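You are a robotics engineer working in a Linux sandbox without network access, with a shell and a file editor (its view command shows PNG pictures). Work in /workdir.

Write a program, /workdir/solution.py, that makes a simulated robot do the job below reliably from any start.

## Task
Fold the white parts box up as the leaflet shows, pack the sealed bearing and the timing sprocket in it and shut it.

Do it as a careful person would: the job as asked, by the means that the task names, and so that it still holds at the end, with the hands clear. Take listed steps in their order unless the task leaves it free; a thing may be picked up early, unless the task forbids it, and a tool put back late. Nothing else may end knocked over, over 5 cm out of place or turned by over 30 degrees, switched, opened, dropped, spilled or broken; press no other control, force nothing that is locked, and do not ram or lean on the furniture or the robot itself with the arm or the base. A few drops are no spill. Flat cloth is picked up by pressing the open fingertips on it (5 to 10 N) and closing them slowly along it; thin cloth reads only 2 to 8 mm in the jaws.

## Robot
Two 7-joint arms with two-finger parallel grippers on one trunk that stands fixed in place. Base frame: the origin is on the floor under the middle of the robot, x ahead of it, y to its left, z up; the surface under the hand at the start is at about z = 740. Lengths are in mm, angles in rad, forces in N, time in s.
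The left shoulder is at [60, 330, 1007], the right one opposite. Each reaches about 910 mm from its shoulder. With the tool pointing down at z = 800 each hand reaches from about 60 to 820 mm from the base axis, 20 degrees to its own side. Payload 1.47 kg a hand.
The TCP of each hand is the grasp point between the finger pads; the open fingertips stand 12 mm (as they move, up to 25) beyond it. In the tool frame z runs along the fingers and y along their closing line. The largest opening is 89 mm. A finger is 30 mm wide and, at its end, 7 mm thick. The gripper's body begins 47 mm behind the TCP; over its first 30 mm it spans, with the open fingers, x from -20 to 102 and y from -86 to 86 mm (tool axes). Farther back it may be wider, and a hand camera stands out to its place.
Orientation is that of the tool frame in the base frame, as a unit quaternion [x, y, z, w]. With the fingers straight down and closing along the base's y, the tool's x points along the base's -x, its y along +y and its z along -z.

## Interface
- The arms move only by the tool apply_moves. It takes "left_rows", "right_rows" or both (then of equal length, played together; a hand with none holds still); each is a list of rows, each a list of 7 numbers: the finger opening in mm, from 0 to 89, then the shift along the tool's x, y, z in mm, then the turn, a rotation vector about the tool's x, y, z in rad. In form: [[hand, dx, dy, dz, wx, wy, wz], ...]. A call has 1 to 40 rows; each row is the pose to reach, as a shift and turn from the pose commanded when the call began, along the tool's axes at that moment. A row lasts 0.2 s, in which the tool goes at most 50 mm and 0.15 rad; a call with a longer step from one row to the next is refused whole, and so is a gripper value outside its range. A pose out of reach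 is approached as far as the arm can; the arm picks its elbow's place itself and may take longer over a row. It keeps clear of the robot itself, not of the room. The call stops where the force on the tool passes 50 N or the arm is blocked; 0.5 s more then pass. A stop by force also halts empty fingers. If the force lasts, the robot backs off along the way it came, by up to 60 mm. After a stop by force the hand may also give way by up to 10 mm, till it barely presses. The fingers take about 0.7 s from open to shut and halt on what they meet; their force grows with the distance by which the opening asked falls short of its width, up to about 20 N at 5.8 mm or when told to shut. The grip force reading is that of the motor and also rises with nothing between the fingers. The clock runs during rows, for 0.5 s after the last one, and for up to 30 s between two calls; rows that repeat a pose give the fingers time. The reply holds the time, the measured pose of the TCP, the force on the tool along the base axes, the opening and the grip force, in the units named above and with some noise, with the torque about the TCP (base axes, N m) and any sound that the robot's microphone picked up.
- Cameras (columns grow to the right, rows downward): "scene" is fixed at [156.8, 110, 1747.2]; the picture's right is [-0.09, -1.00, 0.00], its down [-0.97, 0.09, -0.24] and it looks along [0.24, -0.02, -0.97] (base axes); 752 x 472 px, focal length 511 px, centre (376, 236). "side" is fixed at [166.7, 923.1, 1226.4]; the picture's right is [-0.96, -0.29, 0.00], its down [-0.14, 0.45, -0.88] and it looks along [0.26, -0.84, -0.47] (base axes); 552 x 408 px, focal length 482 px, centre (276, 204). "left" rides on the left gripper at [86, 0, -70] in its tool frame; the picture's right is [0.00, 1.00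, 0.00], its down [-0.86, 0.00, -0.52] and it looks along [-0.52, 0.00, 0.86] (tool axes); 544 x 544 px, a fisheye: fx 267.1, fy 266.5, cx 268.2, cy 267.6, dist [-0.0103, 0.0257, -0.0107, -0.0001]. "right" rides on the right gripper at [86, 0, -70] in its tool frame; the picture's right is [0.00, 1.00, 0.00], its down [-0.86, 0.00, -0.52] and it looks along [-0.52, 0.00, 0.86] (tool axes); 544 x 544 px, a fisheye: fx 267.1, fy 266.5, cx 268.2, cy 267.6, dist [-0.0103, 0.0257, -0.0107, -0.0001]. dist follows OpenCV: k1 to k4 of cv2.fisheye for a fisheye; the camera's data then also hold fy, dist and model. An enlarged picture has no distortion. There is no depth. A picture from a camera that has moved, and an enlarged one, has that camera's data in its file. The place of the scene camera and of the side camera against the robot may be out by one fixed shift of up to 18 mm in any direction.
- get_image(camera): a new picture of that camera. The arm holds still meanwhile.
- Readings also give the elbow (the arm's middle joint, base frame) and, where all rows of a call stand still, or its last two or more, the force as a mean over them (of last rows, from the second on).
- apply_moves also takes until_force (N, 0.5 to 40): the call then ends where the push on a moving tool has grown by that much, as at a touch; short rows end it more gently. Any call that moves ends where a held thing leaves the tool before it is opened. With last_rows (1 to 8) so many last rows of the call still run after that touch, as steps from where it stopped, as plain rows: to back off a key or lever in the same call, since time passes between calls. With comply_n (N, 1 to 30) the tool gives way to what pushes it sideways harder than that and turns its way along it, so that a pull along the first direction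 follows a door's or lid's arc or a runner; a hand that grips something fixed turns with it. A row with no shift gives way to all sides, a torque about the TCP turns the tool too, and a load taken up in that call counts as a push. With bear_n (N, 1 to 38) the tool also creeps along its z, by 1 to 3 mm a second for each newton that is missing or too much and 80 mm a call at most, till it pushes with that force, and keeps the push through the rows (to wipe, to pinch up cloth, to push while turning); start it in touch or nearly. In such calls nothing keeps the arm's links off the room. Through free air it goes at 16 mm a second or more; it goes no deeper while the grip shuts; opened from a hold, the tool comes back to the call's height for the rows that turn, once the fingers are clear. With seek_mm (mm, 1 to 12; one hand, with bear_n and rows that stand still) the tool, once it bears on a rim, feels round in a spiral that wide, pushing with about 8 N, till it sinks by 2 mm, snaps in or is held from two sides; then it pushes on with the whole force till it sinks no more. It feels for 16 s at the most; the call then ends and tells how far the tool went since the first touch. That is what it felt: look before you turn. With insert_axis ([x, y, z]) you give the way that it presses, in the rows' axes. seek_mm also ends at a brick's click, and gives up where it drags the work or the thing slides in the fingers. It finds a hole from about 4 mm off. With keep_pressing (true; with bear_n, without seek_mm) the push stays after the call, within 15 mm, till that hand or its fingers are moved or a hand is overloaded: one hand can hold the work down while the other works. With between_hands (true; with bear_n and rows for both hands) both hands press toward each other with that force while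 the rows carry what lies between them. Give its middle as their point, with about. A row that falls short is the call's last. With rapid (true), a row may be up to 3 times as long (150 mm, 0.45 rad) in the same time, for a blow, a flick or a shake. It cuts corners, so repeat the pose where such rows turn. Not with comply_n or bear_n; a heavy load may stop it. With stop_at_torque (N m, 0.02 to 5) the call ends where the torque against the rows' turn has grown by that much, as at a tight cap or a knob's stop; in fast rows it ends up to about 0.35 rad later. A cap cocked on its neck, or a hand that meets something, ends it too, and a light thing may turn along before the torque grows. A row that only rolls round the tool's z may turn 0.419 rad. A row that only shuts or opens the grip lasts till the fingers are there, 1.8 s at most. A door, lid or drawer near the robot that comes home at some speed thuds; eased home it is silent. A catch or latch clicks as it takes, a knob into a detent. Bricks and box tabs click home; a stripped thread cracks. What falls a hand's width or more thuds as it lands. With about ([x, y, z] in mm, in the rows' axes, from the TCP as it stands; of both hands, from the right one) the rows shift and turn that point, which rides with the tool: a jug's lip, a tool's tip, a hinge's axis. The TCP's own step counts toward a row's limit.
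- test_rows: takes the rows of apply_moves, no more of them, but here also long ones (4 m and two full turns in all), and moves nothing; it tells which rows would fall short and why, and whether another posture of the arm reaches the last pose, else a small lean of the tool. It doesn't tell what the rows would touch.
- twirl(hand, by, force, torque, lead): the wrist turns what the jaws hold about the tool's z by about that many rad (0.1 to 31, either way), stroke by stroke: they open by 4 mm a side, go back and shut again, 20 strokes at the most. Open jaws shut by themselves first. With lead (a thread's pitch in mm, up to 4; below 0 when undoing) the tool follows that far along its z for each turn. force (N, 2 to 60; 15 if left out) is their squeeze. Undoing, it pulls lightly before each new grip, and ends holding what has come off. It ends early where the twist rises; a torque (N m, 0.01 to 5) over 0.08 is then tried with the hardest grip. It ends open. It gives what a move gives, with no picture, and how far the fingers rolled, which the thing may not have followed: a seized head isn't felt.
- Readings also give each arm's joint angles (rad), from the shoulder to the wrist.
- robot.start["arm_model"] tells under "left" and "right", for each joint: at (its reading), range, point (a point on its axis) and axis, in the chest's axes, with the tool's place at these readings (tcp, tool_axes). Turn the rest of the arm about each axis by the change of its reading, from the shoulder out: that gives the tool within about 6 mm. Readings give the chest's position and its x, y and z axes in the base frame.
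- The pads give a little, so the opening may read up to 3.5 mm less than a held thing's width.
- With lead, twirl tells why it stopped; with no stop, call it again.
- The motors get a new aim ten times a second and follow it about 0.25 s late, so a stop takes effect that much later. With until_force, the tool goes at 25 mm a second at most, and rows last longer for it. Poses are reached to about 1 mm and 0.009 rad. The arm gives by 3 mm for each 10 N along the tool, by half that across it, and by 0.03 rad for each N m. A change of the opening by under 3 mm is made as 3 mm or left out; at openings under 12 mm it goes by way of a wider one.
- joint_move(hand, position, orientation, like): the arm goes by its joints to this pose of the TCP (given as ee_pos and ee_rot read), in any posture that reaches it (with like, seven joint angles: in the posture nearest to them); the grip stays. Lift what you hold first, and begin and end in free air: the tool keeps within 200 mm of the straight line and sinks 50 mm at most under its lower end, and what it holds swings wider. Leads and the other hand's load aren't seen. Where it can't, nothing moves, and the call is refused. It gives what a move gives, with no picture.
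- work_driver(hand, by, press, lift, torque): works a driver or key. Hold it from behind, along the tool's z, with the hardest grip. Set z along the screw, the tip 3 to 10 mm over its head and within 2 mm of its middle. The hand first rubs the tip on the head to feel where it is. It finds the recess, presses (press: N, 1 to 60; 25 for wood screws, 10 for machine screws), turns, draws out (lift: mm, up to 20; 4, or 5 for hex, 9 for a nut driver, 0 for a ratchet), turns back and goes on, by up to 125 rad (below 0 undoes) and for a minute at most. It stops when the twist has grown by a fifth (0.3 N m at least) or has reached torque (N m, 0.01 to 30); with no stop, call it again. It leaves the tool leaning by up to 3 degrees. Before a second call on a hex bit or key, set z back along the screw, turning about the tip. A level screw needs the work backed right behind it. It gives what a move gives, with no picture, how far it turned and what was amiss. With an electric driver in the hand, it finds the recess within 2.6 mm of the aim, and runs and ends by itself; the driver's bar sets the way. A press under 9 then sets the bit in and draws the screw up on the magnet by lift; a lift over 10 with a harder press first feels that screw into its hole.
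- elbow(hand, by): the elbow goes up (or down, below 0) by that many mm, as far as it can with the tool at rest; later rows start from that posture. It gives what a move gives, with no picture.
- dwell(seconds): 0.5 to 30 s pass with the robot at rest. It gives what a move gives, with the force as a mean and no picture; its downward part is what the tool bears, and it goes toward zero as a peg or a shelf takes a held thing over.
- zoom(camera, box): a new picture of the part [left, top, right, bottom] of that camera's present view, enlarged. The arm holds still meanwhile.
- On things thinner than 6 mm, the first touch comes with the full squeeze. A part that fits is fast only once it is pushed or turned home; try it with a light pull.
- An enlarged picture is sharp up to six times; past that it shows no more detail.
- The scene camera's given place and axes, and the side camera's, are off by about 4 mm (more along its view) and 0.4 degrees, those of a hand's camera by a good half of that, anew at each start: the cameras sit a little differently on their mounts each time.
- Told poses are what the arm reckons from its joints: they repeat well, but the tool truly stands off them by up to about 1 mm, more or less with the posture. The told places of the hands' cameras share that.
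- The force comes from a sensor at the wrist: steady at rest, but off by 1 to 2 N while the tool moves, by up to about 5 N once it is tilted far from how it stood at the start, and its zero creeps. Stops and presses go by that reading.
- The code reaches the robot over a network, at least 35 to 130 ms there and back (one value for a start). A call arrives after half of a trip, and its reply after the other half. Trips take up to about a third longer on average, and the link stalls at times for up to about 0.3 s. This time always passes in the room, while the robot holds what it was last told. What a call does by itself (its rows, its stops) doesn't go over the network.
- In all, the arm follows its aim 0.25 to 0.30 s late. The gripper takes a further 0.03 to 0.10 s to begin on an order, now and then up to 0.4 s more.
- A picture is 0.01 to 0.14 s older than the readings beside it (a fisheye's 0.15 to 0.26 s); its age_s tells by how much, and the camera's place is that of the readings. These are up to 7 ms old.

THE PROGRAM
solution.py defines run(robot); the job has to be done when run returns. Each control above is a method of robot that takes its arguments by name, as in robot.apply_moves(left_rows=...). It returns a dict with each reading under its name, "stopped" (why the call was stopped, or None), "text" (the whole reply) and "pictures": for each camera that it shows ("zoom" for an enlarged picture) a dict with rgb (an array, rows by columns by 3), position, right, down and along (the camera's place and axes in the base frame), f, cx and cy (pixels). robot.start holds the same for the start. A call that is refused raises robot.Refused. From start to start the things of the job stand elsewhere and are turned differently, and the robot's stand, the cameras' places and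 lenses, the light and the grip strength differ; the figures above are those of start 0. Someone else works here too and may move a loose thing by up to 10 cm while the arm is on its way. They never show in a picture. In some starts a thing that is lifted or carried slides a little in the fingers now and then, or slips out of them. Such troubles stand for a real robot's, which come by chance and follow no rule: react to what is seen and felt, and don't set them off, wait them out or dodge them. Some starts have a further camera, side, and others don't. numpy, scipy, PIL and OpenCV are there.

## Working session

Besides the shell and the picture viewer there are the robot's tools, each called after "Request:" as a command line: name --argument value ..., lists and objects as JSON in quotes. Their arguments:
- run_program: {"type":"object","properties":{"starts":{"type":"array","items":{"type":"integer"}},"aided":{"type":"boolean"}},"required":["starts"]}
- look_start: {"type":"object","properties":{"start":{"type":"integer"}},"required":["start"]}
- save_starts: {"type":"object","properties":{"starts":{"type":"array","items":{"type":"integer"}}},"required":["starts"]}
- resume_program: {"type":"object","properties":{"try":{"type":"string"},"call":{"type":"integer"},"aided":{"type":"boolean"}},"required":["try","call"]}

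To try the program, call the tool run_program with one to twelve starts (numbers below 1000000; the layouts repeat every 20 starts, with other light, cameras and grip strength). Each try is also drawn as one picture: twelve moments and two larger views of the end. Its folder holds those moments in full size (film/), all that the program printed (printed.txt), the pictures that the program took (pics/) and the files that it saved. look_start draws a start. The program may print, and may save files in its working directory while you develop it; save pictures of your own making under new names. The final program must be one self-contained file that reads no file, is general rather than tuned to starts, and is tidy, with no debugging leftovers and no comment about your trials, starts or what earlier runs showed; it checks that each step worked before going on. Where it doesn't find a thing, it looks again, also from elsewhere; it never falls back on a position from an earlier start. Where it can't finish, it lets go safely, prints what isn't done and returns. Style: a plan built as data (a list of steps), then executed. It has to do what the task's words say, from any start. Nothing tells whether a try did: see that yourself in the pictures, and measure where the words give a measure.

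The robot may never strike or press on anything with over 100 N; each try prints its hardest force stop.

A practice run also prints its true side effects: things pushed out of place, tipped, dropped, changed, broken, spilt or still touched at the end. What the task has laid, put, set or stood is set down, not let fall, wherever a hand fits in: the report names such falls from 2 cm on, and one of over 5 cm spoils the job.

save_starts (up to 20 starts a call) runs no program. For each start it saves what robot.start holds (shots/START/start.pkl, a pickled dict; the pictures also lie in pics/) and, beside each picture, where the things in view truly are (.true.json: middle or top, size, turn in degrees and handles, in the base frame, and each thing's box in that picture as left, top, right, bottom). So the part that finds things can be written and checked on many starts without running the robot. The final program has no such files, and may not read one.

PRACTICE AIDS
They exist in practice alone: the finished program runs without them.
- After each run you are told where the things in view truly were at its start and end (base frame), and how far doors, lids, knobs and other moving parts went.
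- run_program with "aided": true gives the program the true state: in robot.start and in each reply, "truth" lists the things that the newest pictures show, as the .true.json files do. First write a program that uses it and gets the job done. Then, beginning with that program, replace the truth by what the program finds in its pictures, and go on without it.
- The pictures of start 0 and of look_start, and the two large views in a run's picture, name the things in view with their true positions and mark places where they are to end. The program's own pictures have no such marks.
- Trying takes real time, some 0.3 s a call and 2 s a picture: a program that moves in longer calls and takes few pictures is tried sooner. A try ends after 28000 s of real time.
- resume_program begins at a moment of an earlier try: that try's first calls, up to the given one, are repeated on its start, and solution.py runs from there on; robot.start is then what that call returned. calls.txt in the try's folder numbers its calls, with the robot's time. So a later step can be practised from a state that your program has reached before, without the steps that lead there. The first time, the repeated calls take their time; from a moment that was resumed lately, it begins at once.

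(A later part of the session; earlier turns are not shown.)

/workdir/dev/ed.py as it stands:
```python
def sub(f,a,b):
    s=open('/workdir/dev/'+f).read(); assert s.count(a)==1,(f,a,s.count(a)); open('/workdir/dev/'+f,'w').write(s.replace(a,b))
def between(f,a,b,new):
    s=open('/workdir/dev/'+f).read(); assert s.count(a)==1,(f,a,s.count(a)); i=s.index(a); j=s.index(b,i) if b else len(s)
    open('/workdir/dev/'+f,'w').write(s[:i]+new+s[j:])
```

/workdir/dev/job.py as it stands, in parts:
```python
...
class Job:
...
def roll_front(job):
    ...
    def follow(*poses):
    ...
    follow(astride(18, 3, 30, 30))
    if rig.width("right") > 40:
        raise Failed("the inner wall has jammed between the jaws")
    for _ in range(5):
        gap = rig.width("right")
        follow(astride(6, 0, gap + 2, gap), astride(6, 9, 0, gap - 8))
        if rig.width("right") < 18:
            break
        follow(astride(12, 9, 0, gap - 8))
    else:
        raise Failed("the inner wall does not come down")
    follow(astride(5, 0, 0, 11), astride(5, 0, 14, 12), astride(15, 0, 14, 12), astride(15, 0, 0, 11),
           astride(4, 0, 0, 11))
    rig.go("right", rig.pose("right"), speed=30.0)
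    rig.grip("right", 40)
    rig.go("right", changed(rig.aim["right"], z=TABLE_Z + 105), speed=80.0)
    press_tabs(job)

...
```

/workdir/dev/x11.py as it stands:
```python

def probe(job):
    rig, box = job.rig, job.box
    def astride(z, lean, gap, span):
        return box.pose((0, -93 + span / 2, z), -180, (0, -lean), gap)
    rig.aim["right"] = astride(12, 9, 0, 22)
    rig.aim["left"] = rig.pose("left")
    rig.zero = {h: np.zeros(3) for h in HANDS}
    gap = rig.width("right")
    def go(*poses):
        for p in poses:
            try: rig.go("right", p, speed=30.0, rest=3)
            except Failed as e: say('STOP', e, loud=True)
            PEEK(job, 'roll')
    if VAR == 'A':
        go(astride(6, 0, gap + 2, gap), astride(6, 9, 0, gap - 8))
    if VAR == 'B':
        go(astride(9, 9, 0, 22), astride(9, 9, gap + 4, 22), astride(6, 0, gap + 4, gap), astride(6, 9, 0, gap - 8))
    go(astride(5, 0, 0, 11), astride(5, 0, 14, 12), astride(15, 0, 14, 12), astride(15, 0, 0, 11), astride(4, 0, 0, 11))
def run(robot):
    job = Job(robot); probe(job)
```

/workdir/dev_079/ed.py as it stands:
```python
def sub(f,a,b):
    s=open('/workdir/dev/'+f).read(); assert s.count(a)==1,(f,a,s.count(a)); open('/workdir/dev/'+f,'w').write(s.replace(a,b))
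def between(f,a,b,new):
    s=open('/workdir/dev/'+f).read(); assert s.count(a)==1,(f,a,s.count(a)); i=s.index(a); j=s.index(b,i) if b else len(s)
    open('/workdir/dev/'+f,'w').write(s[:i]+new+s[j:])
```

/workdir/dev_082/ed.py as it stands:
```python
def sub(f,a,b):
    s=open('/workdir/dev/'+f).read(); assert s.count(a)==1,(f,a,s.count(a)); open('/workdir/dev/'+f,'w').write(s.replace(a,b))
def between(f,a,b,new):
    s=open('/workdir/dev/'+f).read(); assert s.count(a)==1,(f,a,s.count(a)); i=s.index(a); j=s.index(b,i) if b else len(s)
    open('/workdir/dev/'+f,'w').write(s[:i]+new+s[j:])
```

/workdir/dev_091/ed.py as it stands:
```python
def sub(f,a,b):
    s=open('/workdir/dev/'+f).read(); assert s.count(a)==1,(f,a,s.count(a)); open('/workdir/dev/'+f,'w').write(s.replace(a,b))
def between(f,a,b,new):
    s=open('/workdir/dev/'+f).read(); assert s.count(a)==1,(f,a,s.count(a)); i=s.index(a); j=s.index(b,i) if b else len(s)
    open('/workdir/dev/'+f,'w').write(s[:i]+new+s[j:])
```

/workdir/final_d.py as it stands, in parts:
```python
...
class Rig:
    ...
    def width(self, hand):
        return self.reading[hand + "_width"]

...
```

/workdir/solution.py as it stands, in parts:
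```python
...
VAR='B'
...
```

```bash
cd /workdir/dev; python3 - <<'E'
from ed import sub
sub('x11.py',"    go(astride(5, 0, 0, 11), astride(5, 0, 14","""    if VAR == 'C':
        go(astride(6, 9, 0, 22))
        gap = rig.width("right")
        go(astride(6, 0, gap + 2, gap), astride(6, 9, 0, gap - 8))
    go(astride(5, 0, 0, 11), astride(5, 0, 14""")
E
./mk -r 090_start80 'roll the' "VAR='C'" "PEEKS=True" x11.py
```

```text
090_start80 roll the inner wall down till its tabs click call 358
```

Request:
resume_program --try "090_start80" --call 378 --aided true

```text
start 80: the program ran to its end; ended at 683 s after 16 calls; force stops 0; side effects: parts carton is still touched; parts carton front is still touched; parts carton inner is still touched; picture: runs/101_start80/film.png
truly, at the start (base frame, mm): white parts box middle [485.0, 130.0, 741.0], turned 24.0 degrees; sealed bearing middle [465.0, -147.0, 749.0], turned -23.0 degrees; white parts box inside top [484.0, 132.0, 743.0], turned 24.0 degrees; timing sprocket middle [294.0, -72.0, 750.0], turned 38.0 degrees; white parts box left front ear middle [429.0, -22.0, 741.0], turned to -0.0 degrees (shut 90.0, open 0.0); white parts box inner wall middle [555.0, -30.0, 741.0], turned to 0.0 degrees (shut 90.0, open 0.0); white parts box wall top middle [544.0, -4.0, 741.0], turned to -0.0 degrees (shut 90.0, open 0.0); white parts box back wall middle [438.0, 238.0, 741.0], turned to -0.0 degrees (shut 90.0, open 0.0); white parts box front wall middle [532.0, 23.0, 741.0], turned to -0.0 degrees (shut 90.0, open 0.0); white parts box right back ear middle [540.0, 282.0, 741.0], turned to 0.0 degrees (shut 90.0, open 0.0); white parts box lid middle [393.0, 340.0, 741.0], turned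 to 0.0 degrees (shut 90.0, open 0.0); white parts box right side middle [588.0, 175.0, 741.0], turned to 0.0 degrees (shut 90.0, open 0.0); white parts box left back ear middle [335.0, 192.0, 741.0], turned to 0.0 degrees (shut 90.0, open 0.0); white parts box left side middle [382.0, 85.0, 741.0], turned to 0.0 degrees (shut 90.0, open 0.0); white parts box right lid wing middle [485.0, 384.0, 741.0], turned to 0.0 degrees (shut 90.0, open 0.0); white parts box left lid wing middle [298.0, 302.0, 741.0], turned to 0.0 degrees (shut 90.0, open 0.0)
truly, at the end (base frame, mm): white parts box middle [449.0, 7.0, 741.0], turned 1.0 degrees; sealed bearing middle [525.0, -269.0, 749.0], turned -23.0 degrees; white parts box inside top [449.0, 9.0, 743.0], turned 1.0 degrees; timing sprocket middle [267.0, -184.0, 750.0], turned 37.0 degrees; white parts box inner wall middle [451.0, -78.0, 768.0], turned to 100.4 degrees (shut 90.0, open 0.0); white parts box wall top middle [451.0, -81.0, 793.0], turned to 80.1 degrees (shut 90.0, open 0.0); white parts box front wall middle [451.0, -85.0, 767.0], turned to 90.0 degrees (shut 90.0, open 0.0); white parts box right front ear middle [508.0, -80.0, 767.0], turned to 89.6 degrees (shut 90.0, open 0.0); white parts box left back ear middle [388.0, 94.0, 768.0], turned to 90.2 degrees (shut 90.0, open 0.0); white parts box right back ear middle [505.0, 97.0, 767.0], turned to 88.8 degrees (shut 90.0, open 0.0); white parts box back wall middle [446.0, 124.0, 741.0], turned to 0.0 degrees (shut 90.0, open 0.0); white parts box left side middle [362.0, 5.0, 767.0], turned to 89.0 degrees (shut 90.0, open 0.0); white parts box right side middle [536.0, 9.0, 767.0], turned to 89.1 degrees (shut 90.0, open 0.0); white parts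 box lid middle [444.0, 236.0, 741.0], turned to -0.0 degrees (shut 90.0, open 0.0); white parts box left lid wing middle [342.0, 237.0, 742.0], turned to 0.0 degrees (shut 90.0, open 0.0); white parts box right lid wing middle [546.0, 242.0, 742.0], turned to 0.0 degrees (shut 90.0, open 0.0)
truly, parts that move: white parts box left front ear turns from 90 (shut) to 0 (open) degrees: -0 at the start, -0 to -0 on the way, -0 at the end; white parts box inner wall turns from 90 (shut) to 0 (open) degrees: 0 at the start, 0 to 110.4 on the way, 100.4 at the end; white parts box wall top turns from 90 (shut) to 0 (open) degrees: -0 at the start, -0 to 80.1 on the way, 80.1 at the end; white parts box back wall turns from 90 (shut) to 0 (open) degrees: -0 at the start, -0 to 0.7 on the way, 0 at the end; white parts box front wall turns from 90 (shut) to 0 (open) degrees: -0 at the start, -0 to 90 on the way, 90 at the end; white parts box right back ear turns from 90 (shut) to 0 (open) degrees: 0 at the start, 0 to 88.8 on the way, 88.8 at the end; white parts box lid turns from 90 (shut) to 0 (open) degrees: 0 at the start, 0 to 0 on the way, -0 at the end; white parts box right side turns from 90 (shut) to 0 (open) degrees: 0 at the start, 0 to 89.8 on the way, 89.1 at the end
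```

```bash
cd /workdir/runs; cat 101_start80/log.txt | cut -c1-260
```

```text
   roll | L [-0.7 39.   6.9] F[ 1.5 -1.4 23.3] w0 R [ -0.7 -83.7   6.9] F[-2.3 -4.3  0.9] w16 | S-=90 S+=90 Ef-?89 Ef+=90 Eb-=90 Eb+=89 F=89 T=73 I=99 [-0.2  1.2] 0
   roll | L [-0.7 39.1  6.9] F[ 1.6 -1.5 23.5] w0 R [  0.2 -85.1   6.5] F[-0.4  1.  -0.3] w18 | S-=90 S+=90 Ef-?89 Ef+=90 Eb-=90 Eb+=89 F=89 T=73 I=99 [-0.2  1.2] 0
   roll | L [-0.8 38.9  6.9] F[ 1.4 -1.9 23.6] w0 R [ -0.2 -85.1   6.3] F[ 0.5 10.2 -0.2] w14 | S-=90 S+=90 Ef-?89 Ef+=90 Eb-=90 Eb+=89 F=90 T=70 I=110 [-0.4  1.2] 0
   roll | L [-0.9 38.6  6.9] F[ 2.1 -2.1 23. ] w0 R [ -0.3 -87.5   5.8] F[-1.   0.4  2.6] w9 | S-=90 S+=90 Ef-?89 Ef+=90 Eb-=90 Eb+=89 F=90 T=79 I=101 [-0.6  0.8] 0
   roll | L [-1.  38.7  6.9] F[ 2.  -2.  23.1] w0 R [ -0.6 -86.8   5.5] F[-0.5 -0.2 -0.7] w14 | S-=90 S+=90 Ef-?89 Ef+=90 Eb-=90 Eb+=89 F=90 T=79 I=100 [-0.6  0.8] 0
   roll | L [-1.  38.7  6.9] F[ 2.  -1.7 23.1] w0 R [ -0.3 -86.7  15.4] F[-0.4  0.3 -0.5] w14 | S-=89 S+=90 Ef-?89 Ef+=90 Eb-=90 Eb+=89 F=90 T=79 I=100 [-0.6  1. ] 0
   roll | L [-1.  38.7  6.9] F[ 2.  -1.8 23.2] w0 R [ -0.9 -87.5  15.4] F[-1.3  0.2 -0.7] w10 | S-=89 S+=89 Ef-?89 Ef+=90 Eb-=90 Eb+=89 F=90 T=80 I=100 [-0.6  1. ] 0
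  MSG heard: click, click
   roll | L [-1.  38.7  6.9] F[ 2.8 -2.2 22.2] w0 R [ -0.9 -87.4  15.4] F[-10.8  -5.4  24.1] w10 | S-=89 S+=89 Ef-?89 Ef+=90 Eb-=90 Eb+=89 F=90 T=80 I=100 [-0.6  1. ] 0
```

```bash
cd /workdir/dev; python3 - <<'E'
from ed import sub
sub('job.py',"        follow(astride(12, 9, 0, gap - 8))\n","        follow(astride(12, 9, 0, gap - 8), astride(6, 9, 0, gap - 8))\n")
E
./mkfinal; cd ..; python3 -m py_compile solution.py && awk 'length>120' solution.py | wc -l; grep -n -E "LOG|PEEK|SCORES|truth" solution.py; python3 -m pyflakes solution.py 2>&1 | head; diff final_d.py solution.py; cp solution.py final_e.py; wc -l solution.py
```

```text
0
python3.13: No module named pyflakes
1130c1130
<         follow(astride(12, 9, 0, gap - 8))
---
>         follow(astride(12, 9, 0, gap - 8), astride(6, 9, 0, gap - 8))
1419c1419
<          lambda job: job.tabs_home and total(job, "front wall") > 78 and total(job, "wall top", "inner wall") > 150,
---
>          lambda job: job.tabs_home and total(job, "front wall") > 78,   # unless locked, the wall springs back
1472 solution.py
```

Request:
run_program --starts '[140,141,142,143,144,145,146,147,148,149]'

```text
start 140: the program ran to its end; ended at 1177 s after 671 calls; force stops 0; side effects: none; picture: runs/102_start140/film.png
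truly, at the start (base frame, mm): white parts box middle [485.0, 130.0, 741.0], turned 24.0 degrees; sealed bearing middle [466.0, -147.0, 749.0], turned -23.0 degrees; white parts box inside top [484.0, 132.0, 743.0], turned 24.0 degrees; timing sprocket middle [294.0, -72.0, 750.0], turned 38.0 degrees; white parts box inner wall middle [555.0, -29.0, 741.0], turned to 0.0 degrees (shut 90.0, open 0.0); white parts box wall top middle [544.0, -3.0, 741.0], turned to -0.0 degrees (shut 90.0, open 0.0); white parts box left front ear middle [429.0, -22.0, 741.0], turned to -0.0 degrees (shut 90.0, open 0.0); white parts box front wall middle [532.0, 23.0, 741.0], turned to -0.0 degrees (shut 90.0, open 0.0); white parts box back wall middle [438.0, 238.0, 741.0], turned to -0.0 degrees (shut 90.0, open 0.0); white parts box left back ear middle [335.0, 192.0, 741.0], turned to 0.0 degrees (shut 90.0, open 0.0); white parts box left side middle [382.0, 85.0, 741.0], turned to 0.0 degrees (shut 90.0, open 0.0); white parts box lid middle [393.0, 340.0, 741.0], turned to 0.0 degrees (shut 90.0, open 0.0); white parts box right back ear middle [540.0, 282.0, 741.0], turned to 0.0 degrees (shut 90.0, open 0.0); white parts box left lid wing middle [298.0, 302.0, 741.0], turned to 0.0 degrees (shut 90.0, open 0.0); white parts box right front ear middle [635.0, 68.0, 741.0], turned to -0.0 degrees (shut 90.0, open 0.0); white parts box right side middle [587.0, 175.0, 741.0], turned to 0.0 degrees (shut 90.0, open 0.0)
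truly, at the end (base frame, mm): white parts box middle [450.0, -96.0, 741.0], turned 0.0 degrees; sealed bearing middle [415.0, -96.0, 752.0], turned 49.0 degrees; white parts box inside top [450.0, -94.0, 743.0], turned 0.0 degrees; timing sprocket middle [485.0, -96.0, 753.0], turned 37.0 degrees; white parts box wall top middle [451.0, -184.0, 793.0], turned to 87.9 degrees (shut 90.0, open 0.0); white parts box left front ear middle [393.0, -184.0, 767.0], turned to 89.6 degrees (shut 90.0, open 0.0); white parts box lid flap middle [451.0, -176.0, 770.0], turned to 86.7 degrees (shut 90.0, open 0.0); white parts box front wall middle [451.0, -188.0, 767.0], turned to 89.4 degrees (shut 90.0, open 0.0); white parts box inner wall middle [451.0, -180.0, 768.0], turned to 91.3 degrees (shut 90.0, open 0.0); white parts box lid middle [450.0, -89.0, 792.0], turned to 93.0 degrees (shut 90.0, open 0.0); white parts box left lid wing middle [371.0, -92.0, 772.0], turned to 96.2 degrees (shut 90.0, open 0.0); white parts box left side middle [364.0, -96.0, 767.0], turned to 89.4 degrees (shut 90.0, open 0.0); white parts box right front ear middle [508.0, -184.0, 767.0], turned to 89.6 degrees (shut 90.0, open 0.0); white parts box right lid wing middle [530.0, -91.0, 772.0], turned to 97.9 degrees (shut 90.0, open 0.0); white parts box right side middle [537.0, -95.0, 767.0], turned to 89.4 degrees (shut 90.0, open 0.0); white parts box left back ear middle [392.0, -7.0, 767.0], turned to 89.5 degrees (shut 90.0, open 0.0)
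truly, parts that move: white parts box inner wall turns from 90 (shut) to 0 (open) degrees: 0 at the start, 0 to 108.8 on the way, 91.3 at the end; white parts box wall top turns from 90 (shut) to 0 (open) degrees: -0 at the start, -0 to 98.8 on the way, 87.9 at the end; white parts box left front ear turns from 90 (shut) to 0 (open) degrees: -0 at the start, -22.9 to 170 on the way, 89.6 at the end; white parts box front wall turns from 90 (shut) to 0 (open) degrees: -0 at the start, -0 to 90.6 on the way, 89.4 at the end; white parts box back wall turns from 90 (shut) to 0 (open) degrees: -0 at the start, -0.1 to 89.6 on the way, 87.6 at the end; white parts box left back ear turns from 90 (shut) to 0 (open) degrees: 0 at the start, -22.9 to 170.3 on the way, 89.5 at the end; white parts box left side turns from 90 (shut) to 0 (open) degrees: 0 at the start, 0 to 144.4 on the way, 89.4 at the end; white parts box lid turns from 90 (shut) to 0 (open) degrees: 0 at the start, -1.7 to 93 on the way, 93 at the end
The box is folded, packed and shut.

start 141: the program ran to its end; ended at 1268 s after 713 calls; force stops 0; side effects: none; picture: runs/102_start141/film.png
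truly, at the start (base frame, mm): white parts box middle [394.0, 214.0, 741.0], turned 22.0 degrees; sealed bearing middle [283.0, -21.0, 749.0], turned 126.0 degrees; white parts box inside top [393.0, 216.0, 743.0], turned 22.0 degrees; timing sprocket middle [432.0, -149.0, 750.0], turned -154.0 degrees; white parts box back wall middle [350.0, 323.0, 741.0], turned to -0.0 degrees (shut 90.0, open 0.0); white parts box right side middle [498.0, 256.0, 741.0], turned to 0.0 degrees (shut 90.0, open 0.0); white parts box right back ear middle [453.0, 365.0, 741.0], turned to 0.0 degrees (shut 90.0, open 0.0); white parts box left side middle [290.0, 172.0, 741.0], turned to 0.0 degrees (shut 90.0, open 0.0); white parts box left back ear middle [246.0, 280.0, 741.0], turned to 0.0 degrees (shut 90.0, open 0.0); white parts box front wall middle [438.0, 106.0, 741.0], turned to -0.0 degrees (shut 90.0, open 0.0); white parts box lid middle [307.0, 427.0, 741.0], turned to 0.0 degrees (shut 90.0, open 0.0); white parts box wall top middle [449.0, 79.0, 741.0], turned to -0.0 degrees (shut 90.0, open 0.0); white parts box right front ear middle [542.0, 148.0, 741.0], turned to -0.0 degrees (shut 90.0, open 0.0); white parts box left front ear middle [334.0, 63.0, 741.0], turned to -0.0 degrees (shut 90.0, open 0.0); white parts box right lid wing middle [401.0, 468.0, 741.0], turned to 0.0 degrees (shut 90.0, open 0.0); white parts box left lid wing middle [212.0, 391.0, 741.0], turned to 0.0 degrees (shut 90.0, open 0.0)
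truly, at the end (base frame, mm): white parts box middle [401.0, -95.0, 741.0], turned 1.0 degrees; sealed bearing middle [367.0, -97.0, 752.0], turned 176.0 degrees; white parts box inside top [401.0, -94.0, 743.0], turned 1.0 degrees; timing sprocket middle [436.0, -96.0, 753.0], turned -96.0 degrees; white parts box wall top middle [403.0, -184.0, 793.0], turned to 88.0 degrees (shut 90.0, open 0.0); white parts box left front ear middle [345.0, -185.0, 767.0], turned to 89.6 degrees (shut 90.0, open 0.0); white parts box lid flap middle [403.0, -176.0, 770.0], turned to 86.7 degrees (shut 90.0, open 0.0); white parts box front wall middle [403.0, -187.0, 767.0], turned to 89.4 degrees (shut 90.0, open 0.0); white parts box inner wall middle [403.0, -180.0, 768.0], turned to 91.2 degrees (shut 90.0, open 0.0); white parts box lid middle [401.0, -88.0, 792.0], turned to 93.0 degrees (shut 90.0, open 0.0); white parts box right front ear middle [460.0, -183.0, 767.0], turned to 89.6 degrees (shut 90.0, open 0.0); white parts box left lid wing middle [321.0, -93.0, 772.0], turned to 96.3 degrees (shut 90.0, open 0.0); white parts box left side middle [315.0, -97.0, 767.0], turned to 89.4 degrees (shut 90.0, open 0.0); white parts box right lid wing middle [481.0, -90.0, 772.0], turned to 97.6 degrees (shut 90.0, open 0.0); white parts box right side middle [488.0, -94.0, 767.0], turned to 89.4 degrees (shut 90.0, open 0.0); white parts box left back ear middle [342.0, -8.0, 767.0], turned to 89.4 degrees (shut 90.0, open 0.0)
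truly, parts that move: white parts box back wall turns from 90 (shut) to 0 (open) degrees: -0 at the start, -0.1 to 89.9 on the way, 87.6 at the end; white parts box right side turns from 90 (shut) to 0 (open) degrees: 0 at the start, 0 to 144.6 on the way, 89.4 at the end; white parts box right back ear turns from 90 (shut) to 0 (open) degrees: 0 at the start, -23.3 to 172 on the way, 89.4 at the end; white parts box left side turns from 90 (shut) to 0 (open) degrees: 0 at the start, 0 to 145.1 on the way, 89.4 at the end; white parts box left back ear turns from 90 (shut) to 0 (open) degrees: 0 at the start, -24.8 to 169.4 on the way, 89.4 at the end; white parts box front wall turns from 90 (shut) to 0 (open) degrees: -0 at the start, -0 to 90.6 on the way, 89.4 at the end; white parts box lid turns from 90 (shut) to 0 (open) degrees: 0 at the start, -1.8 to 93 on the way, 93 at the end; white parts box wall top turns from 90 (shut) to 0 (open) degrees: -0 at the start, -0 to 97.3 on the way, 88 at the end
The box is folded, packed and shut.

start 142: the program ran to its end; ended at 1161 s after 632 calls; force stops 0; side effects: none; picture: runs/102_start142/film.png
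truly, at the start (base frame, mm): white parts box middle [522.0, -58.0, 741.0], turned 9.0 degrees; sealed bearing middle [656.0, -306.0, 749.0], turned 4.0 degrees; white parts box inside top [522.0, -56.0, 743.0], turned 9.0 degrees; timing sprocket middle [668.0, -232.0, 750.0], turned -91.0 degrees; white parts box left back ear middle [393.0, 40.0, 741.0], turned to 0.0 degrees (shut 90.0, open 0.0); white parts box left front ear middle [430.0, -192.0, 741.0], turned to -0.0 degrees (shut 90.0, open 0.0); white parts box left lid wing middle [384.0, 156.0, 741.0], turned to 0.0 degrees (shut 90.0, open 0.0); white parts box back wall middle [503.0, 58.0, 741.0], turned to -0.0 degrees (shut 90.0, open 0.0); white parts box left side middle [411.0, -76.0, 741.0], turned to 0.0 degrees (shut 90.0, open 0.0); white parts box inner wall middle [550.0, -230.0, 741.0], turned to 0.0 degrees (shut 90.0, open 0.0); white parts box wall top middle [545.0, -202.0, 741.0], turned to -0.0 degrees (shut 90.0, open 0.0); white parts box lid middle [485.0, 169.0, 741.0], turned to 0.0 degrees (shut 90.0, open 0.0); white parts box front wall middle [541.0, -173.0, 741.0], turned to -0.0 degrees (shut 90.0, open 0.0); white parts box right back ear middle [614.0, 76.0, 741.0], turned to 0.0 degrees (shut 90.0, open 0.0); white parts box right lid wing middle [585.0, 188.0, 741.0], turned to 0.0 degrees (shut 90.0, open 0.0); white parts box lid flap middle [468.0, 275.0, 741.0], turned to 0.0 degrees (shut 90.0, open 0.0)
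truly, at the end (base frame, mm): white parts box middle [512.0, -93.0, 741.0], turned 0.0 degrees; sealed bearing middle [477.0, -93.0, 752.0], turned 22.0 degrees; white parts box inside top [512.0, -91.0, 743.0], turned 0.0 degrees; timing sprocket middle [544.0, -92.0, 753.0], turned -1.0 degrees; white parts box wall top middle [512.0, -181.0, 792.0], turned to 90.6 degrees (shut 90.0, open 0.0); white parts box left front ear middle [455.0, -181.0, 767.0], turned to 89.6 degrees (shut 90.0, open 0.0); white parts box front wall middle [512.0, -185.0, 767.0], turned to 89.4 degrees (shut 90.0, open 0.0); white parts box lid flap middle [512.0, -173.0, 768.0], turned to 86.4 degrees (shut 90.0, open 0.0); white parts box inner wall middle [512.0, -178.0, 767.0], turned to 88.6 degrees (shut 90.0, open 0.0); white parts box lid middle [512.0, -86.0, 791.0], turned to 93.4 degrees (shut 90.0, open 0.0); white parts box left lid wing middle [432.0, -89.0, 771.0], turned to 96.1 degrees (shut 90.0, open 0.0); white parts box left side middle [425.0, -93.0, 767.0], turned to 89.7 degrees (shut 90.0, open 0.0); white parts box right front ear middle [570.0, -181.0, 767.0], turned to 89.6 degrees (shut 90.0, open 0.0); white parts box right lid wing middle [591.0, -89.0, 771.0], turned to 97.9 degrees (shut 90.0, open 0.0); white parts box right side middle [599.0, -93.0, 767.0], turned to 89.5 degrees (shut 90.0, open 0.0); white parts box left back ear middle [454.0, -4.0, 767.0], turned to 89.5 degrees (shut 90.0, open 0.0)
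truly, parts that move: white parts box left back ear turns from 90 (shut) to 0 (open) degrees: 0 at the start, -25.9 to 171.7 on the way, 89.5 at the end; white parts box left front ear turns from 90 (shut) to 0 (open) degrees: -0 at the start, -26 to 169.5 on the way, 89.6 at the end; white parts box left lid wing turns from 90 (shut) to 0 (open) degrees: 0 at the start, 0 to 169.4 on the way, 96.1 at the end; white parts box back wall turns from 90 (shut) to 0 (open) degrees: -0 at the start, -0.3 to 89.2 on the way, 87.6 at the end; white parts box left side turns from 90 (shut) to 0 (open) degrees: 0 at the start, 0 to 145.5 on the way, 89.7 at the end; white parts box inner wall turns from 90 (shut) to 0 (open) degrees: 0 at the start, 0 to 108 on the way, 88.6 at the end; white parts box wall top turns from 90 (shut) to 0 (open) degrees: -0 at the start, -0 to 98.4 on the way, 90.6 at the end; white parts box lid turns from 90 (shut) to 0 (open) degrees: 0 at the start, -1.7 to 93.4 on the way, 93.4 at the end
The box is folded, packed and shut.

start 143: the program ran to its end; ended at 1105 s after 625 calls; force stops 0; side effects: none; picture: runs/102_start143/film.png
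truly, at the start (base frame, mm): white parts box middle [470.0, 31.0, 741.0], turned 22.0 degrees; sealed bearing middle [275.0, -210.0, 749.0], turned 142.0 degrees; white parts box inside top [469.0, 33.0, 743.0], turned 22.0 degrees; timing sprocket middle [545.0, -210.0, 750.0], turned -62.0 degrees; white parts box back wall middle [426.0, 140.0, 741.0], turned to -0.0 degrees (shut 90.0, open 0.0); white parts box right back ear middle [530.0, 181.0, 741.0], turned to 0.0 degrees (shut 90.0, open 0.0); white parts box lid middle [384.0, 244.0, 741.0], turned to 0.0 degrees (shut 90.0, open 0.0); white parts box left back ear middle [322.0, 97.0, 741.0], turned to 0.0 degrees (shut 90.0, open 0.0); white parts box right lid wing middle [477.0, 285.0, 741.0], turned to 0.0 degrees (shut 90.0, open 0.0); white parts box left lid wing middle [288.0, 209.0, 741.0], turned to 0.0 degrees (shut 90.0, open 0.0); white parts box right side middle [574.0, 73.0, 741.0], turned to 0.0 degrees (shut 90.0, open 0.0); white parts box left side middle [366.0, -11.0, 741.0], turned to 0.0 degrees (shut 90.0, open 0.0); white parts box lid flap middle [344.0, 343.0, 741.0], turned to 0.0 degrees (shut 90.0, open 0.0); white parts box left front ear middle [410.0, -120.0, 741.0], turned to -0.0 degrees (shut 90.0, open 0.0); white parts box front wall middle [514.0, -78.0, 741.0], turned to -0.0 degrees (shut 90.0, open 0.0); white parts box inner wall middle [535.0, -131.0, 741.0], turned to 0.0 degrees (shut 90.0, open 0.0)
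truly, at the end (base frame, mm): white parts box middle [452.0, -96.0, 741.0], turned 2.0 degrees; sealed bearing middle [418.0, -96.0, 752.0], turned 144.0 degrees; white parts box inside top [452.0, -94.0, 743.0], turned 2.0 degrees; timing sprocket middle [486.0, -94.0, 753.0], turned -2.0 degrees; white parts box wall top middle [455.0, -184.0, 793.0], turned to 90.3 degrees (shut 90.0, open 0.0); white parts box left front ear middle [397.0, -186.0, 767.0], turned to 89.6 degrees (shut 90.0, open 0.0); white parts box lid flap middle [454.0, -176.0, 770.0], turned to 86.8 degrees (shut 90.0, open 0.0); white parts box front wall middle [455.0, -187.0, 767.0], turned to 89.4 degrees (shut 90.0, open 0.0); white parts box inner wall middle [455.0, -180.0, 767.0], turned to 88.9 degrees (shut 90.0, open 0.0); white parts box left lid wing middle [372.0, -94.0, 772.0], turned to 96.8 degrees (shut 90.0, open 0.0); white parts box lid middle [452.0, -89.0, 792.0], turned to 92.9 degrees (shut 90.0, open 0.0); white parts box left side middle [365.0, -98.0, 767.0], turned to 89.3 degrees (shut 90.0, open 0.0); white parts box right front ear middle [512.0, -182.0, 767.0], turned to 89.6 degrees (shut 90.0, open 0.0); white parts box right lid wing middle [531.0, -89.0, 772.0], turned to 97.6 degrees (shut 90.0, open 0.0); white parts box left back ear middle [391.0, -9.0, 767.0], turned to 89.4 degrees (shut 90.0, open 0.0); white parts box right side middle [539.0, -93.0, 767.0], turned to 89.3 degrees (shut 90.0, open 0.0)
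truly, parts that move: white parts box back wall turns from 90 (shut) to 0 (open) degrees: -0 at the start, -0.1 to 90.2 on the way, 87.6 at the end; white parts box right back ear turns from 90 (shut) to 0 (open) degrees: 0 at the start, -19.3 to 172 on the way, 89.4 at the end; white parts box lid turns from 90 (shut) to 0 (open) degrees: 0 at the start, -1.7 to 92.9 on the way, 92.9 at the end; white parts box left back ear turns from 90 (shut) to 0 (open) degrees: 0 at the start, -26.6 to 170.8 on the way, 89.4 at the end; white parts box right lid wing turns from 90 (shut) to 0 (open) degrees: 0 at the start, 0 to 172 on the way, 97.6 at the end; white parts box left lid wing turns from 90 (shut) to 0 (open) degrees: 0 at the start, 0 to 171.6 on the way, 96.8 at the end; white parts box right side turns from 90 (shut) to 0 (open) degrees: 0 at the start, 0 to 143.2 on the way, 89.3 at the end; white parts box left side turns from 90 (shut) to 0 (open) degrees: 0 at the start, 0 to 145.7 on the way, 89.3 at the end
The box is folded, packed and shut.

start 144: the program ran to its end; ended at 1110 s after 617 calls; force stops 0; side effects: none; picture: runs/102_start144/film.png
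truly, at the start (base frame, mm): white parts box middle [394.0, 109.0, 741.0], turned -4.0 degrees; sealed bearing middle [436.0, -235.0, 749.0], turned -146.0 degrees; white parts box inside top [395.0, 111.0, 743.0], turned -4.0 degrees; timing sprocket middle [522.0, -245.0, 750.0], turned 61.0 degrees; white parts box right side middle [506.0, 102.0, 741.0], turned to 0.0 degrees (shut 90.0, open 0.0); white parts box back wall middle [402.0, 226.0, 741.0], turned to -0.0 degrees (shut 90.0, open 0.0); white parts box right back ear middle [513.0, 219.0, 741.0], turned to 0.0 degrees (shut 90.0, open 0.0); white parts box left side middle [283.0, 116.0, 741.0], turned to -0.0 degrees (shut 90.0, open 0.0); white parts box front wall middle [387.0, -8.0, 741.0], turned to -0.0 degrees (shut 90.0, open 0.0); white parts box left back ear middle [290.0, 232.0, 741.0], turned to 0.0 degrees (shut 90.0, open 0.0); white parts box right front ear middle [499.0, -15.0, 741.0], turned to -0.0 degrees (shut 90.0, open 0.0); white parts box lid middle [409.0, 338.0, 741.0], turned to 0.0 degrees (shut 90.0, open 0.0); white parts box wall top middle [386.0, -37.0, 741.0], turned to -0.0 degrees (shut 90.0, open 0.0); white parts box right lid wing middle [511.0, 335.0, 741.0], turned to 0.0 degrees (shut 90.0, open 0.0); white parts box inner wall middle [384.0, -65.0, 741.0], turned to 0.0 degrees (shut 90.0, open 0.0); white parts box left front ear middle [275.0, -2.0, 741.0], turned to -0.0 degrees (shut 90.0, open 0.0)
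truly, at the end (base frame, mm): white parts box middle [451.0, -94.0, 741.0], turned 1.0 degrees; sealed bearing middle [416.0, -95.0, 752.0], turned -105.0 degrees; white parts box inside top [451.0, -92.0, 743.0], turned 1.0 degrees; timing sprocket middle [485.0, -93.0, 753.0], turned 147.0 degrees; white parts box wall top middle [452.0, -182.0, 793.0], turned to 90.1 degrees (shut 90.0, open 0.0); white parts box left front ear middle [395.0, -183.0, 767.0], turned to 89.6 degrees (shut 90.0, open 0.0); white parts box front wall middle [452.0, -186.0, 767.0], turned to 89.4 degrees (shut 90.0, open 0.0); white parts box lid flap middle [452.0, -174.0, 769.0], turned to 86.6 degrees (shut 90.0, open 0.0); white parts box inner wall middle [452.0, -179.0, 767.0], turned to 89.1 degrees (shut 90.0, open 0.0); white parts box lid middle [451.0, -87.0, 791.0], turned to 93.2 degrees (shut 90.0, open 0.0); white parts box left lid wing middle [371.0, -91.0, 771.0], turned to 97.5 degrees (shut 90.0, open 0.0); white parts box left side middle [364.0, -95.0, 767.0], turned to 89.7 degrees (shut 90.0, open 0.0); white parts box right front ear middle [510.0, -181.0, 767.0], turned to 89.6 degrees (shut 90.0, open 0.0); white parts box right lid wing middle [530.0, -89.0, 771.0], turned to 97.7 degrees (shut 90.0, open 0.0); white parts box right side middle [538.0, -93.0, 767.0], turned to 89.4 degrees (shut 90.0, open 0.0); white parts box left back ear middle [392.0, -6.0, 767.0], turned to 89.5 degrees (shut 90.0, open 0.0)
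truly, parts that move: white parts box right side turns from 90 (shut) to 0 (open) degrees: 0 at the start, 0 to 143.9 on the way, 89.4 at the end; white parts box back wall turns from 90 (shut) to 0 (open) degrees: -0 at the start, -0.1 to 89.9 on the way, 87.6 at the end; white parts box right back ear turns from 90 (shut) to 0 (open) degrees: 0 at the start, -21.3 to 171.6 on the way, 89.5 at the end; white parts box left side turns from 90 (shut) to 0 (open) degrees: -0 at the start, -0 to 145.4 on the way, 89.7 at the end; white parts box front wall turns from 90 (shut) to 0 (open) degrees: -0 at the start, -0 to 90.6 on the way, 89.4 at the end; white parts box left back ear turns from 90 (shut) to 0 (open) degrees: 0 at the start, -25.6 to 171 on the way, 89.5 at the end; white parts box right front ear turns from 90 (shut) to 0 (open) degrees: -0 at the start, -21.3 to 171.3 on the way, 89.6 at the end; white parts box lid turns from 90 (shut) to 0 (open) degrees: 0 at the start, -1.7 to 93.2 on the way, 93.2 at the end
The box is folded, packed and shut.

start 145: the program ran to its end; ended at 1218 s after 661 calls; force stops 0; side effects: none; picture: runs/102_start145/film.png
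truly, at the start (base frame, mm): white parts box middle [463.0, 173.0, 741.0], turned -4.0 degrees; sealed bearing middle [432.0, -228.0, 749.0], turned -127.0 degrees; white parts box inside top [464.0, 175.0, 743.0], turned -4.0 degrees; timing sprocket middle [561.0, -124.0, 750.0], turned -180.0 degrees; white parts box back wall middle [472.0, 290.0, 741.0], turned to -0.0 degrees (shut 90.0, open 0.0); white parts box left back ear middle [360.0, 298.0, 741.0], turned to 0.0 degrees (shut 90.0, open 0.0); white parts box left side middle [352.0, 181.0, 741.0], turned to 0.0 degrees (shut 90.0, open 0.0); white parts box right back ear middle [584.0, 281.0, 741.0], turned to 0.0 degrees (shut 90.0, open 0.0); white parts box right side middle [575.0, 165.0, 741.0], turned to 0.0 degrees (shut 90.0, open 0.0); white parts box lid middle [480.0, 402.0, 741.0], turned to 0.0 degrees (shut 90.0, open 0.0); white parts box left lid wing middle [379.0, 413.0, 741.0], turned to 0.0 degrees (shut 90.0, open 0.0); white parts box front wall middle [455.0, 56.0, 741.0], turned to -0.0 degrees (shut 90.0, open 0.0); white parts box left front ear middle [343.0, 64.0, 741.0], turned to -0.0 degrees (shut 90.0, open 0.0); white parts box right lid wing middle [582.0, 398.0, 741.0], turned to 0.0 degrees (shut 90.0, open 0.0); white parts box wall top middle [453.0, 27.0, 741.0], turned to -0.0 degrees (shut 90.0, open 0.0); white parts box right front ear middle [567.0, 48.0, 741.0], turned to -0.0 degrees (shut 90.0, open 0.0)
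truly, at the end (base frame, mm): white parts box middle [449.0, -94.0, 741.0], turned 1.0 degrees; sealed bearing middle [415.0, -93.0, 752.0], turned -85.0 degrees; white parts box inside top [449.0, -92.0, 743.0], turned 1.0 degrees; timing sprocket middle [484.0, -93.0, 753.0], turned -176.0 degrees; white parts box wall top middle [451.0, -182.0, 793.0], turned to 89.4 degrees (shut 90.0, open 0.0); white parts box left front ear middle [393.0, -183.0, 767.0], turned to 89.6 degrees (shut 90.0, open 0.0); white parts box lid flap middle [450.0, -174.0, 769.0], turned to 86.6 degrees (shut 90.0, open 0.0); white parts box front wall middle [451.0, -185.0, 767.0], turned to 89.4 degrees (shut 90.0, open 0.0); white parts box inner wall middle [451.0, -178.0, 767.0], turned to 89.8 degrees (shut 90.0, open 0.0); white parts box lid middle [449.0, -86.0, 791.0], turned to 93.1 degrees (shut 90.0, open 0.0); white parts box left lid wing middle [370.0, -91.0, 772.0], turned to 96.3 degrees (shut 90.0, open 0.0); white parts box left side middle [363.0, -95.0, 767.0], turned to 89.5 degrees (shut 90.0, open 0.0); white parts box right front ear middle [508.0, -181.0, 767.0], turned to 89.6 degrees (shut 90.0, open 0.0); white parts box right lid wing middle [529.0, -89.0, 772.0], turned to 97.8 degrees (shut 90.0, open 0.0); white parts box right side middle [536.0, -93.0, 767.0], turned to 89.4 degrees (shut 90.0, open 0.0); white parts box left back ear middle [390.0, -6.0, 767.0], turned to 89.4 degrees (shut 90.0, open 0.0)
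truly, parts that move: white parts box back wall turns from 90 (shut) to 0 (open) degrees: -0 at the start, -0.1 to 89.5 on the way, 87.6 at the end; white parts box left back ear turns from 90 (shut) to 0 (open) degrees: 0 at the start, -22.3 to 171.1 on the way, 89.4 at the end; white parts box left side turns from 90 (shut) to 0 (open) degrees: 0 at the start, 0 to 144.2 on the way, 89.5 at the end; white parts box right back ear turns from 90 (shut) to 0 (open) degrees: 0 at the start, -21.1 to 169.3 on the way, 89.4 at the end; white parts box right side turns from 90 (shut) to 0 (open) degrees: 0 at the start, 0 to 143.8 on the way, 89.4 at the end; white parts box lid turns from 90 (shut) to 0 (open) degrees: 0 at the start, -1.7 to 93.1 on the way, 93.1 at the end; white parts box left lid wing turns from 90 (shut) to 0 (open) degrees: 0 at the start, 0 to 169.8 on the way, 96.3 at the end; white parts box front wall turns from 90 (shut) to 0 (open) degrees: -0 at the start, -0 to 90.7 on the way, 89.4 at the end
The box is folded, packed and shut.

start 146: the program ran to its end; ended at 1145 s after 665 calls; force stops 0; side effects: none; picture: runs/102_start146/film.png
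truly, at the start (base frame, mm): white parts box middle [498.0, 159.0, 741.0], turned 5.0 degrees; sealed bearing middle [505.0, -143.0, 749.0], turned 167.0 degrees; white parts box inside top [498.0, 161.0, 743.0], turned 5.0 degrees; timing sprocket middle [593.0, -74.0, 750.0], turned -31.0 degrees; white parts box left side middle [386.0, 149.0, 741.0], turned to 0.0 degrees (shut 90.0, open 0.0); white parts box left back ear middle [376.0, 266.0, 741.0], turned to 0.0 degrees (shut 90.0, open 0.0); white parts box back wall middle [488.0, 276.0, 741.0], turned to -0.0 degrees (shut 90.0, open 0.0); white parts box inner wall middle [513.0, -15.0, 741.0], turned to 0.0 degrees (shut 90.0, open 0.0); white parts box left front ear middle [397.0, 32.0, 741.0], turned to -0.0 degrees (shut 90.0, open 0.0); white parts box front wall middle [508.0, 42.0, 741.0], turned to -0.0 degrees (shut 90.0, open 0.0); white parts box wall top middle [511.0, 13.0, 741.0], turned to -0.0 degrees (shut 90.0, open 0.0); white parts box right side middle [610.0, 169.0, 741.0], turned to 0.0 degrees (shut 90.0, open 0.0); white parts box left lid wing middle [376.0, 382.0, 741.0], turned to 0.0 degrees (shut 90.0, open 0.0); white parts box right back ear middle [600.0, 285.0, 741.0], turned to 0.0 degrees (shut 90.0, open 0.0); white parts box lid middle [478.0, 387.0, 741.0], turned to 0.0 degrees (shut 90.0, open 0.0); white parts box right front ear middle [620.0, 52.0, 741.0], turned to -0.0 degrees (shut 90.0, open 0.0)
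truly, at the end (base frame, mm): white parts box middle [452.0, -94.0, 741.0], turned 1.0 degrees; sealed bearing middle [417.0, -95.0, 752.0], turned 178.0 degrees; white parts box inside top [452.0, -93.0, 743.0], turned 1.0 degrees; timing sprocket middle [486.0, -95.0, 753.0], turned 13.0 degrees; white parts box wall top middle [453.0, -183.0, 793.0], turned to 89.8 degrees (shut 90.0, open 0.0); white parts box left front ear middle [395.0, -183.0, 767.0], turned to 89.6 degrees (shut 90.0, open 0.0); white parts box lid flap middle [453.0, -175.0, 769.0], turned to 86.7 degrees (shut 90.0, open 0.0); white parts box front wall middle [453.0, -186.0, 767.0], turned to 89.4 degrees (shut 90.0, open 0.0); white parts box inner wall middle [453.0, -179.0, 767.0], turned to 89.4 degrees (shut 90.0, open 0.0); white parts box lid middle [452.0, -87.0, 791.0], turned to 93.1 degrees (shut 90.0, open 0.0); white parts box left lid wing middle [372.0, -91.0, 772.0], turned to 96.3 degrees (shut 90.0, open 0.0); white parts box left side middle [365.0, -95.0, 767.0], turned to 89.5 degrees (shut 90.0, open 0.0); white parts box right front ear middle [510.0, -182.0, 767.0], turned to 89.6 degrees (shut 90.0, open 0.0); white parts box right lid wing middle [531.0, -90.0, 772.0], turned to 97.4 degrees (shut 90.0, open 0.0); white parts box right side middle [539.0, -94.0, 767.0], turned to 89.4 degrees (shut 90.0, open 0.0); white parts box left back ear middle [393.0, -7.0, 767.0], turned to 89.4 degrees (shut 90.0, open 0.0)
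truly, parts that move: white parts box left side turns from 90 (shut) to 0 (open) degrees: 0 at the start, 0 to 145.4 on the way, 89.5 at the end; white parts box left back ear turns from 90 (shut) to 0 (open) degrees: 0 at the start, -25.7 to 171.8 on the way, 89.4 at the end; white parts box back wall turns from 90 (shut) to 0 (open) degrees: -0 at the start, -0.1 to 90 on the way, 87.6 at the end; white parts box inner wall turns from 90 (shut) to 0 (open) degrees: 0 at the start, 0 to 108.4 on the way, 89.4 at the end; white parts box left front ear turns from 90 (shut) to 0 (open) degrees: -0 at the start, -25.7 to 170.4 on the way, 89.6 at the end; white parts box front wall turns from 90 (shut) to 0 (open) degrees: -0 at the start, -0 to 90.6 on the way, 89.4 at the end; white parts box wall top turns from 90 (shut) to 0 (open) degrees: -0 at the start, -0 to 98 on the way, 89.8 at the end; white parts box right side turns from 90 (shut) to 0 (open) degrees: 0 at the start, 0 to 143.8 on the way, 89.4 at the end
The box is folded, packed and shut.

start 147: the program ran to its end; ended at 1042 s after 590 calls; force stops 0; side effects: none; picture: runs/102_start147/film.png
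truly, at the start (base frame, mm): white parts box middle [490.0, 57.0, 741.0], turned 2.0 degrees; sealed bearing middle [323.0, -253.0, 749.0], turned -153.0 degrees; white parts box inside top [489.0, 59.0, 743.0], turned 2.0 degrees; timing sprocket middle [423.0, -282.0, 750.0], turned 103.0 degrees; white parts box inner wall middle [494.0, -118.0, 741.0], turned to 0.0 degrees (shut 90.0, open 0.0); white parts box left side middle [377.0, 54.0, 741.0], turned to 0.0 degrees (shut 90.0, open 0.0); white parts box left back ear middle [375.0, 171.0, 741.0], turned to 0.0 degrees (shut 90.0, open 0.0); white parts box wall top middle [493.0, -89.0, 741.0], turned to -0.0 degrees (shut 90.0, open 0.0); white parts box back wall middle [486.0, 174.0, 741.0], turned to -0.0 degrees (shut 90.0, open 0.0); white parts box left front ear middle [381.0, -63.0, 741.0], turned to -0.0 degrees (shut 90.0, open 0.0); white parts box front wall middle [493.0, -60.0, 741.0], turned to -0.0 degrees (shut 90.0, open 0.0); white parts box left lid wing middle [381.0, 287.0, 741.0], turned to 0.0 degrees (shut 90.0, open 0.0); white parts box lid middle [484.0, 286.0, 741.0], turned to 0.0 degrees (shut 90.0, open 0.0); white parts box right front ear middle [605.0, -58.0, 741.0], turned to -0.0 degrees (shut 90.0, open 0.0); white parts box right side middle [602.0, 60.0, 741.0], turned to 0.0 degrees (shut 90.0, open 0.0); white parts box right back ear middle [598.0, 177.0, 741.0], turned to 0.0 degrees (shut 90.0, open 0.0)
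truly, at the end (base frame, mm): white parts box middle [450.0, -94.0, 741.0], turned 0.0 degrees; sealed bearing middle [415.0, -95.0, 752.0], turned -74.0 degrees; white parts box inside top [450.0, -93.0, 743.0], turned 0.0 degrees; timing sprocket middle [483.0, -95.0, 753.0], turned 117.0 degrees; white parts box wall top middle [450.0, -183.0, 793.0], turned to 90.0 degrees (shut 90.0, open 0.0); white parts box left front ear middle [393.0, -183.0, 767.0], turned to 89.6 degrees (shut 90.0, open 0.0); white parts box lid flap middle [450.0, -175.0, 769.0], turned to 86.7 degrees (shut 90.0, open 0.0); white parts box front wall middle [450.0, -186.0, 767.0], turned to 89.4 degrees (shut 90.0, open 0.0); white parts box inner wall middle [450.0, -179.0, 767.0], turned to 89.2 degrees (shut 90.0, open 0.0); white parts box lid middle [450.0, -87.0, 791.0], turned to 93.0 degrees (shut 90.0, open 0.0); white parts box left lid wing middle [370.0, -91.0, 772.0], turned to 95.7 degrees (shut 90.0, open 0.0); white parts box left side middle [363.0, -95.0, 767.0], turned to 89.7 degrees (shut 90.0, open 0.0); white parts box right front ear middle [508.0, -183.0, 767.0], turned to 89.6 degrees (shut 90.0, open 0.0); white parts box right lid wing middle [529.0, -90.0, 772.0], turned to 97.5 degrees (shut 90.0, open 0.0); white parts box right side middle [537.0, -94.0, 767.0], turned to 89.4 degrees (shut 90.0, open 0.0); white parts box left back ear middle [391.0, -6.0, 767.0], turned to 89.4 degrees (shut 90.0, open 0.0)
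truly, parts that move: white parts box inner wall turns from 90 (shut) to 0 (open) degrees: 0 at the start, 0 to 108.1 on the way, 89.2 at the end; white parts box left side turns from 90 (shut) to 0 (open) degrees: 0 at the start, 0 to 145.5 on the way, 89.7 at the end; white parts box left back ear turns from 90 (shut) to 0 (open) degrees: 0 at the start, -25.9 to 172 on the way, 89.4 at the end; white parts box wall top turns from 90 (shut) to 0 (open) degrees: -0 at the start, -0 to 98.4 on the way, 90 at the end; white parts box back wall turns from 90 (shut) to 0 (open) degrees: -0 at the start, -0.1 to 89.3 on the way, 87.6 at the end; white parts box left front ear turns from 90 (shut) to 0 (open) degrees: -0 at the start, -25.9 to 169.4 on the way, 89.6 at the end; white parts box front wall turns from 90 (shut) to 0 (open) degrees: -0 at the start, -0 to 90.6 on the way, 89.4 at the end; white parts box left lid wing turns from 90 (shut) to 0 (open) degrees: 0 at the start, 0 to 169.2 on the way, 95.7 at the end
The box is folded, packed and shut.

start 148: the program ran to its end; ended at 1105 s after 632 calls; force stops 0; side effects: none; picture: runs/102_start148/film.png
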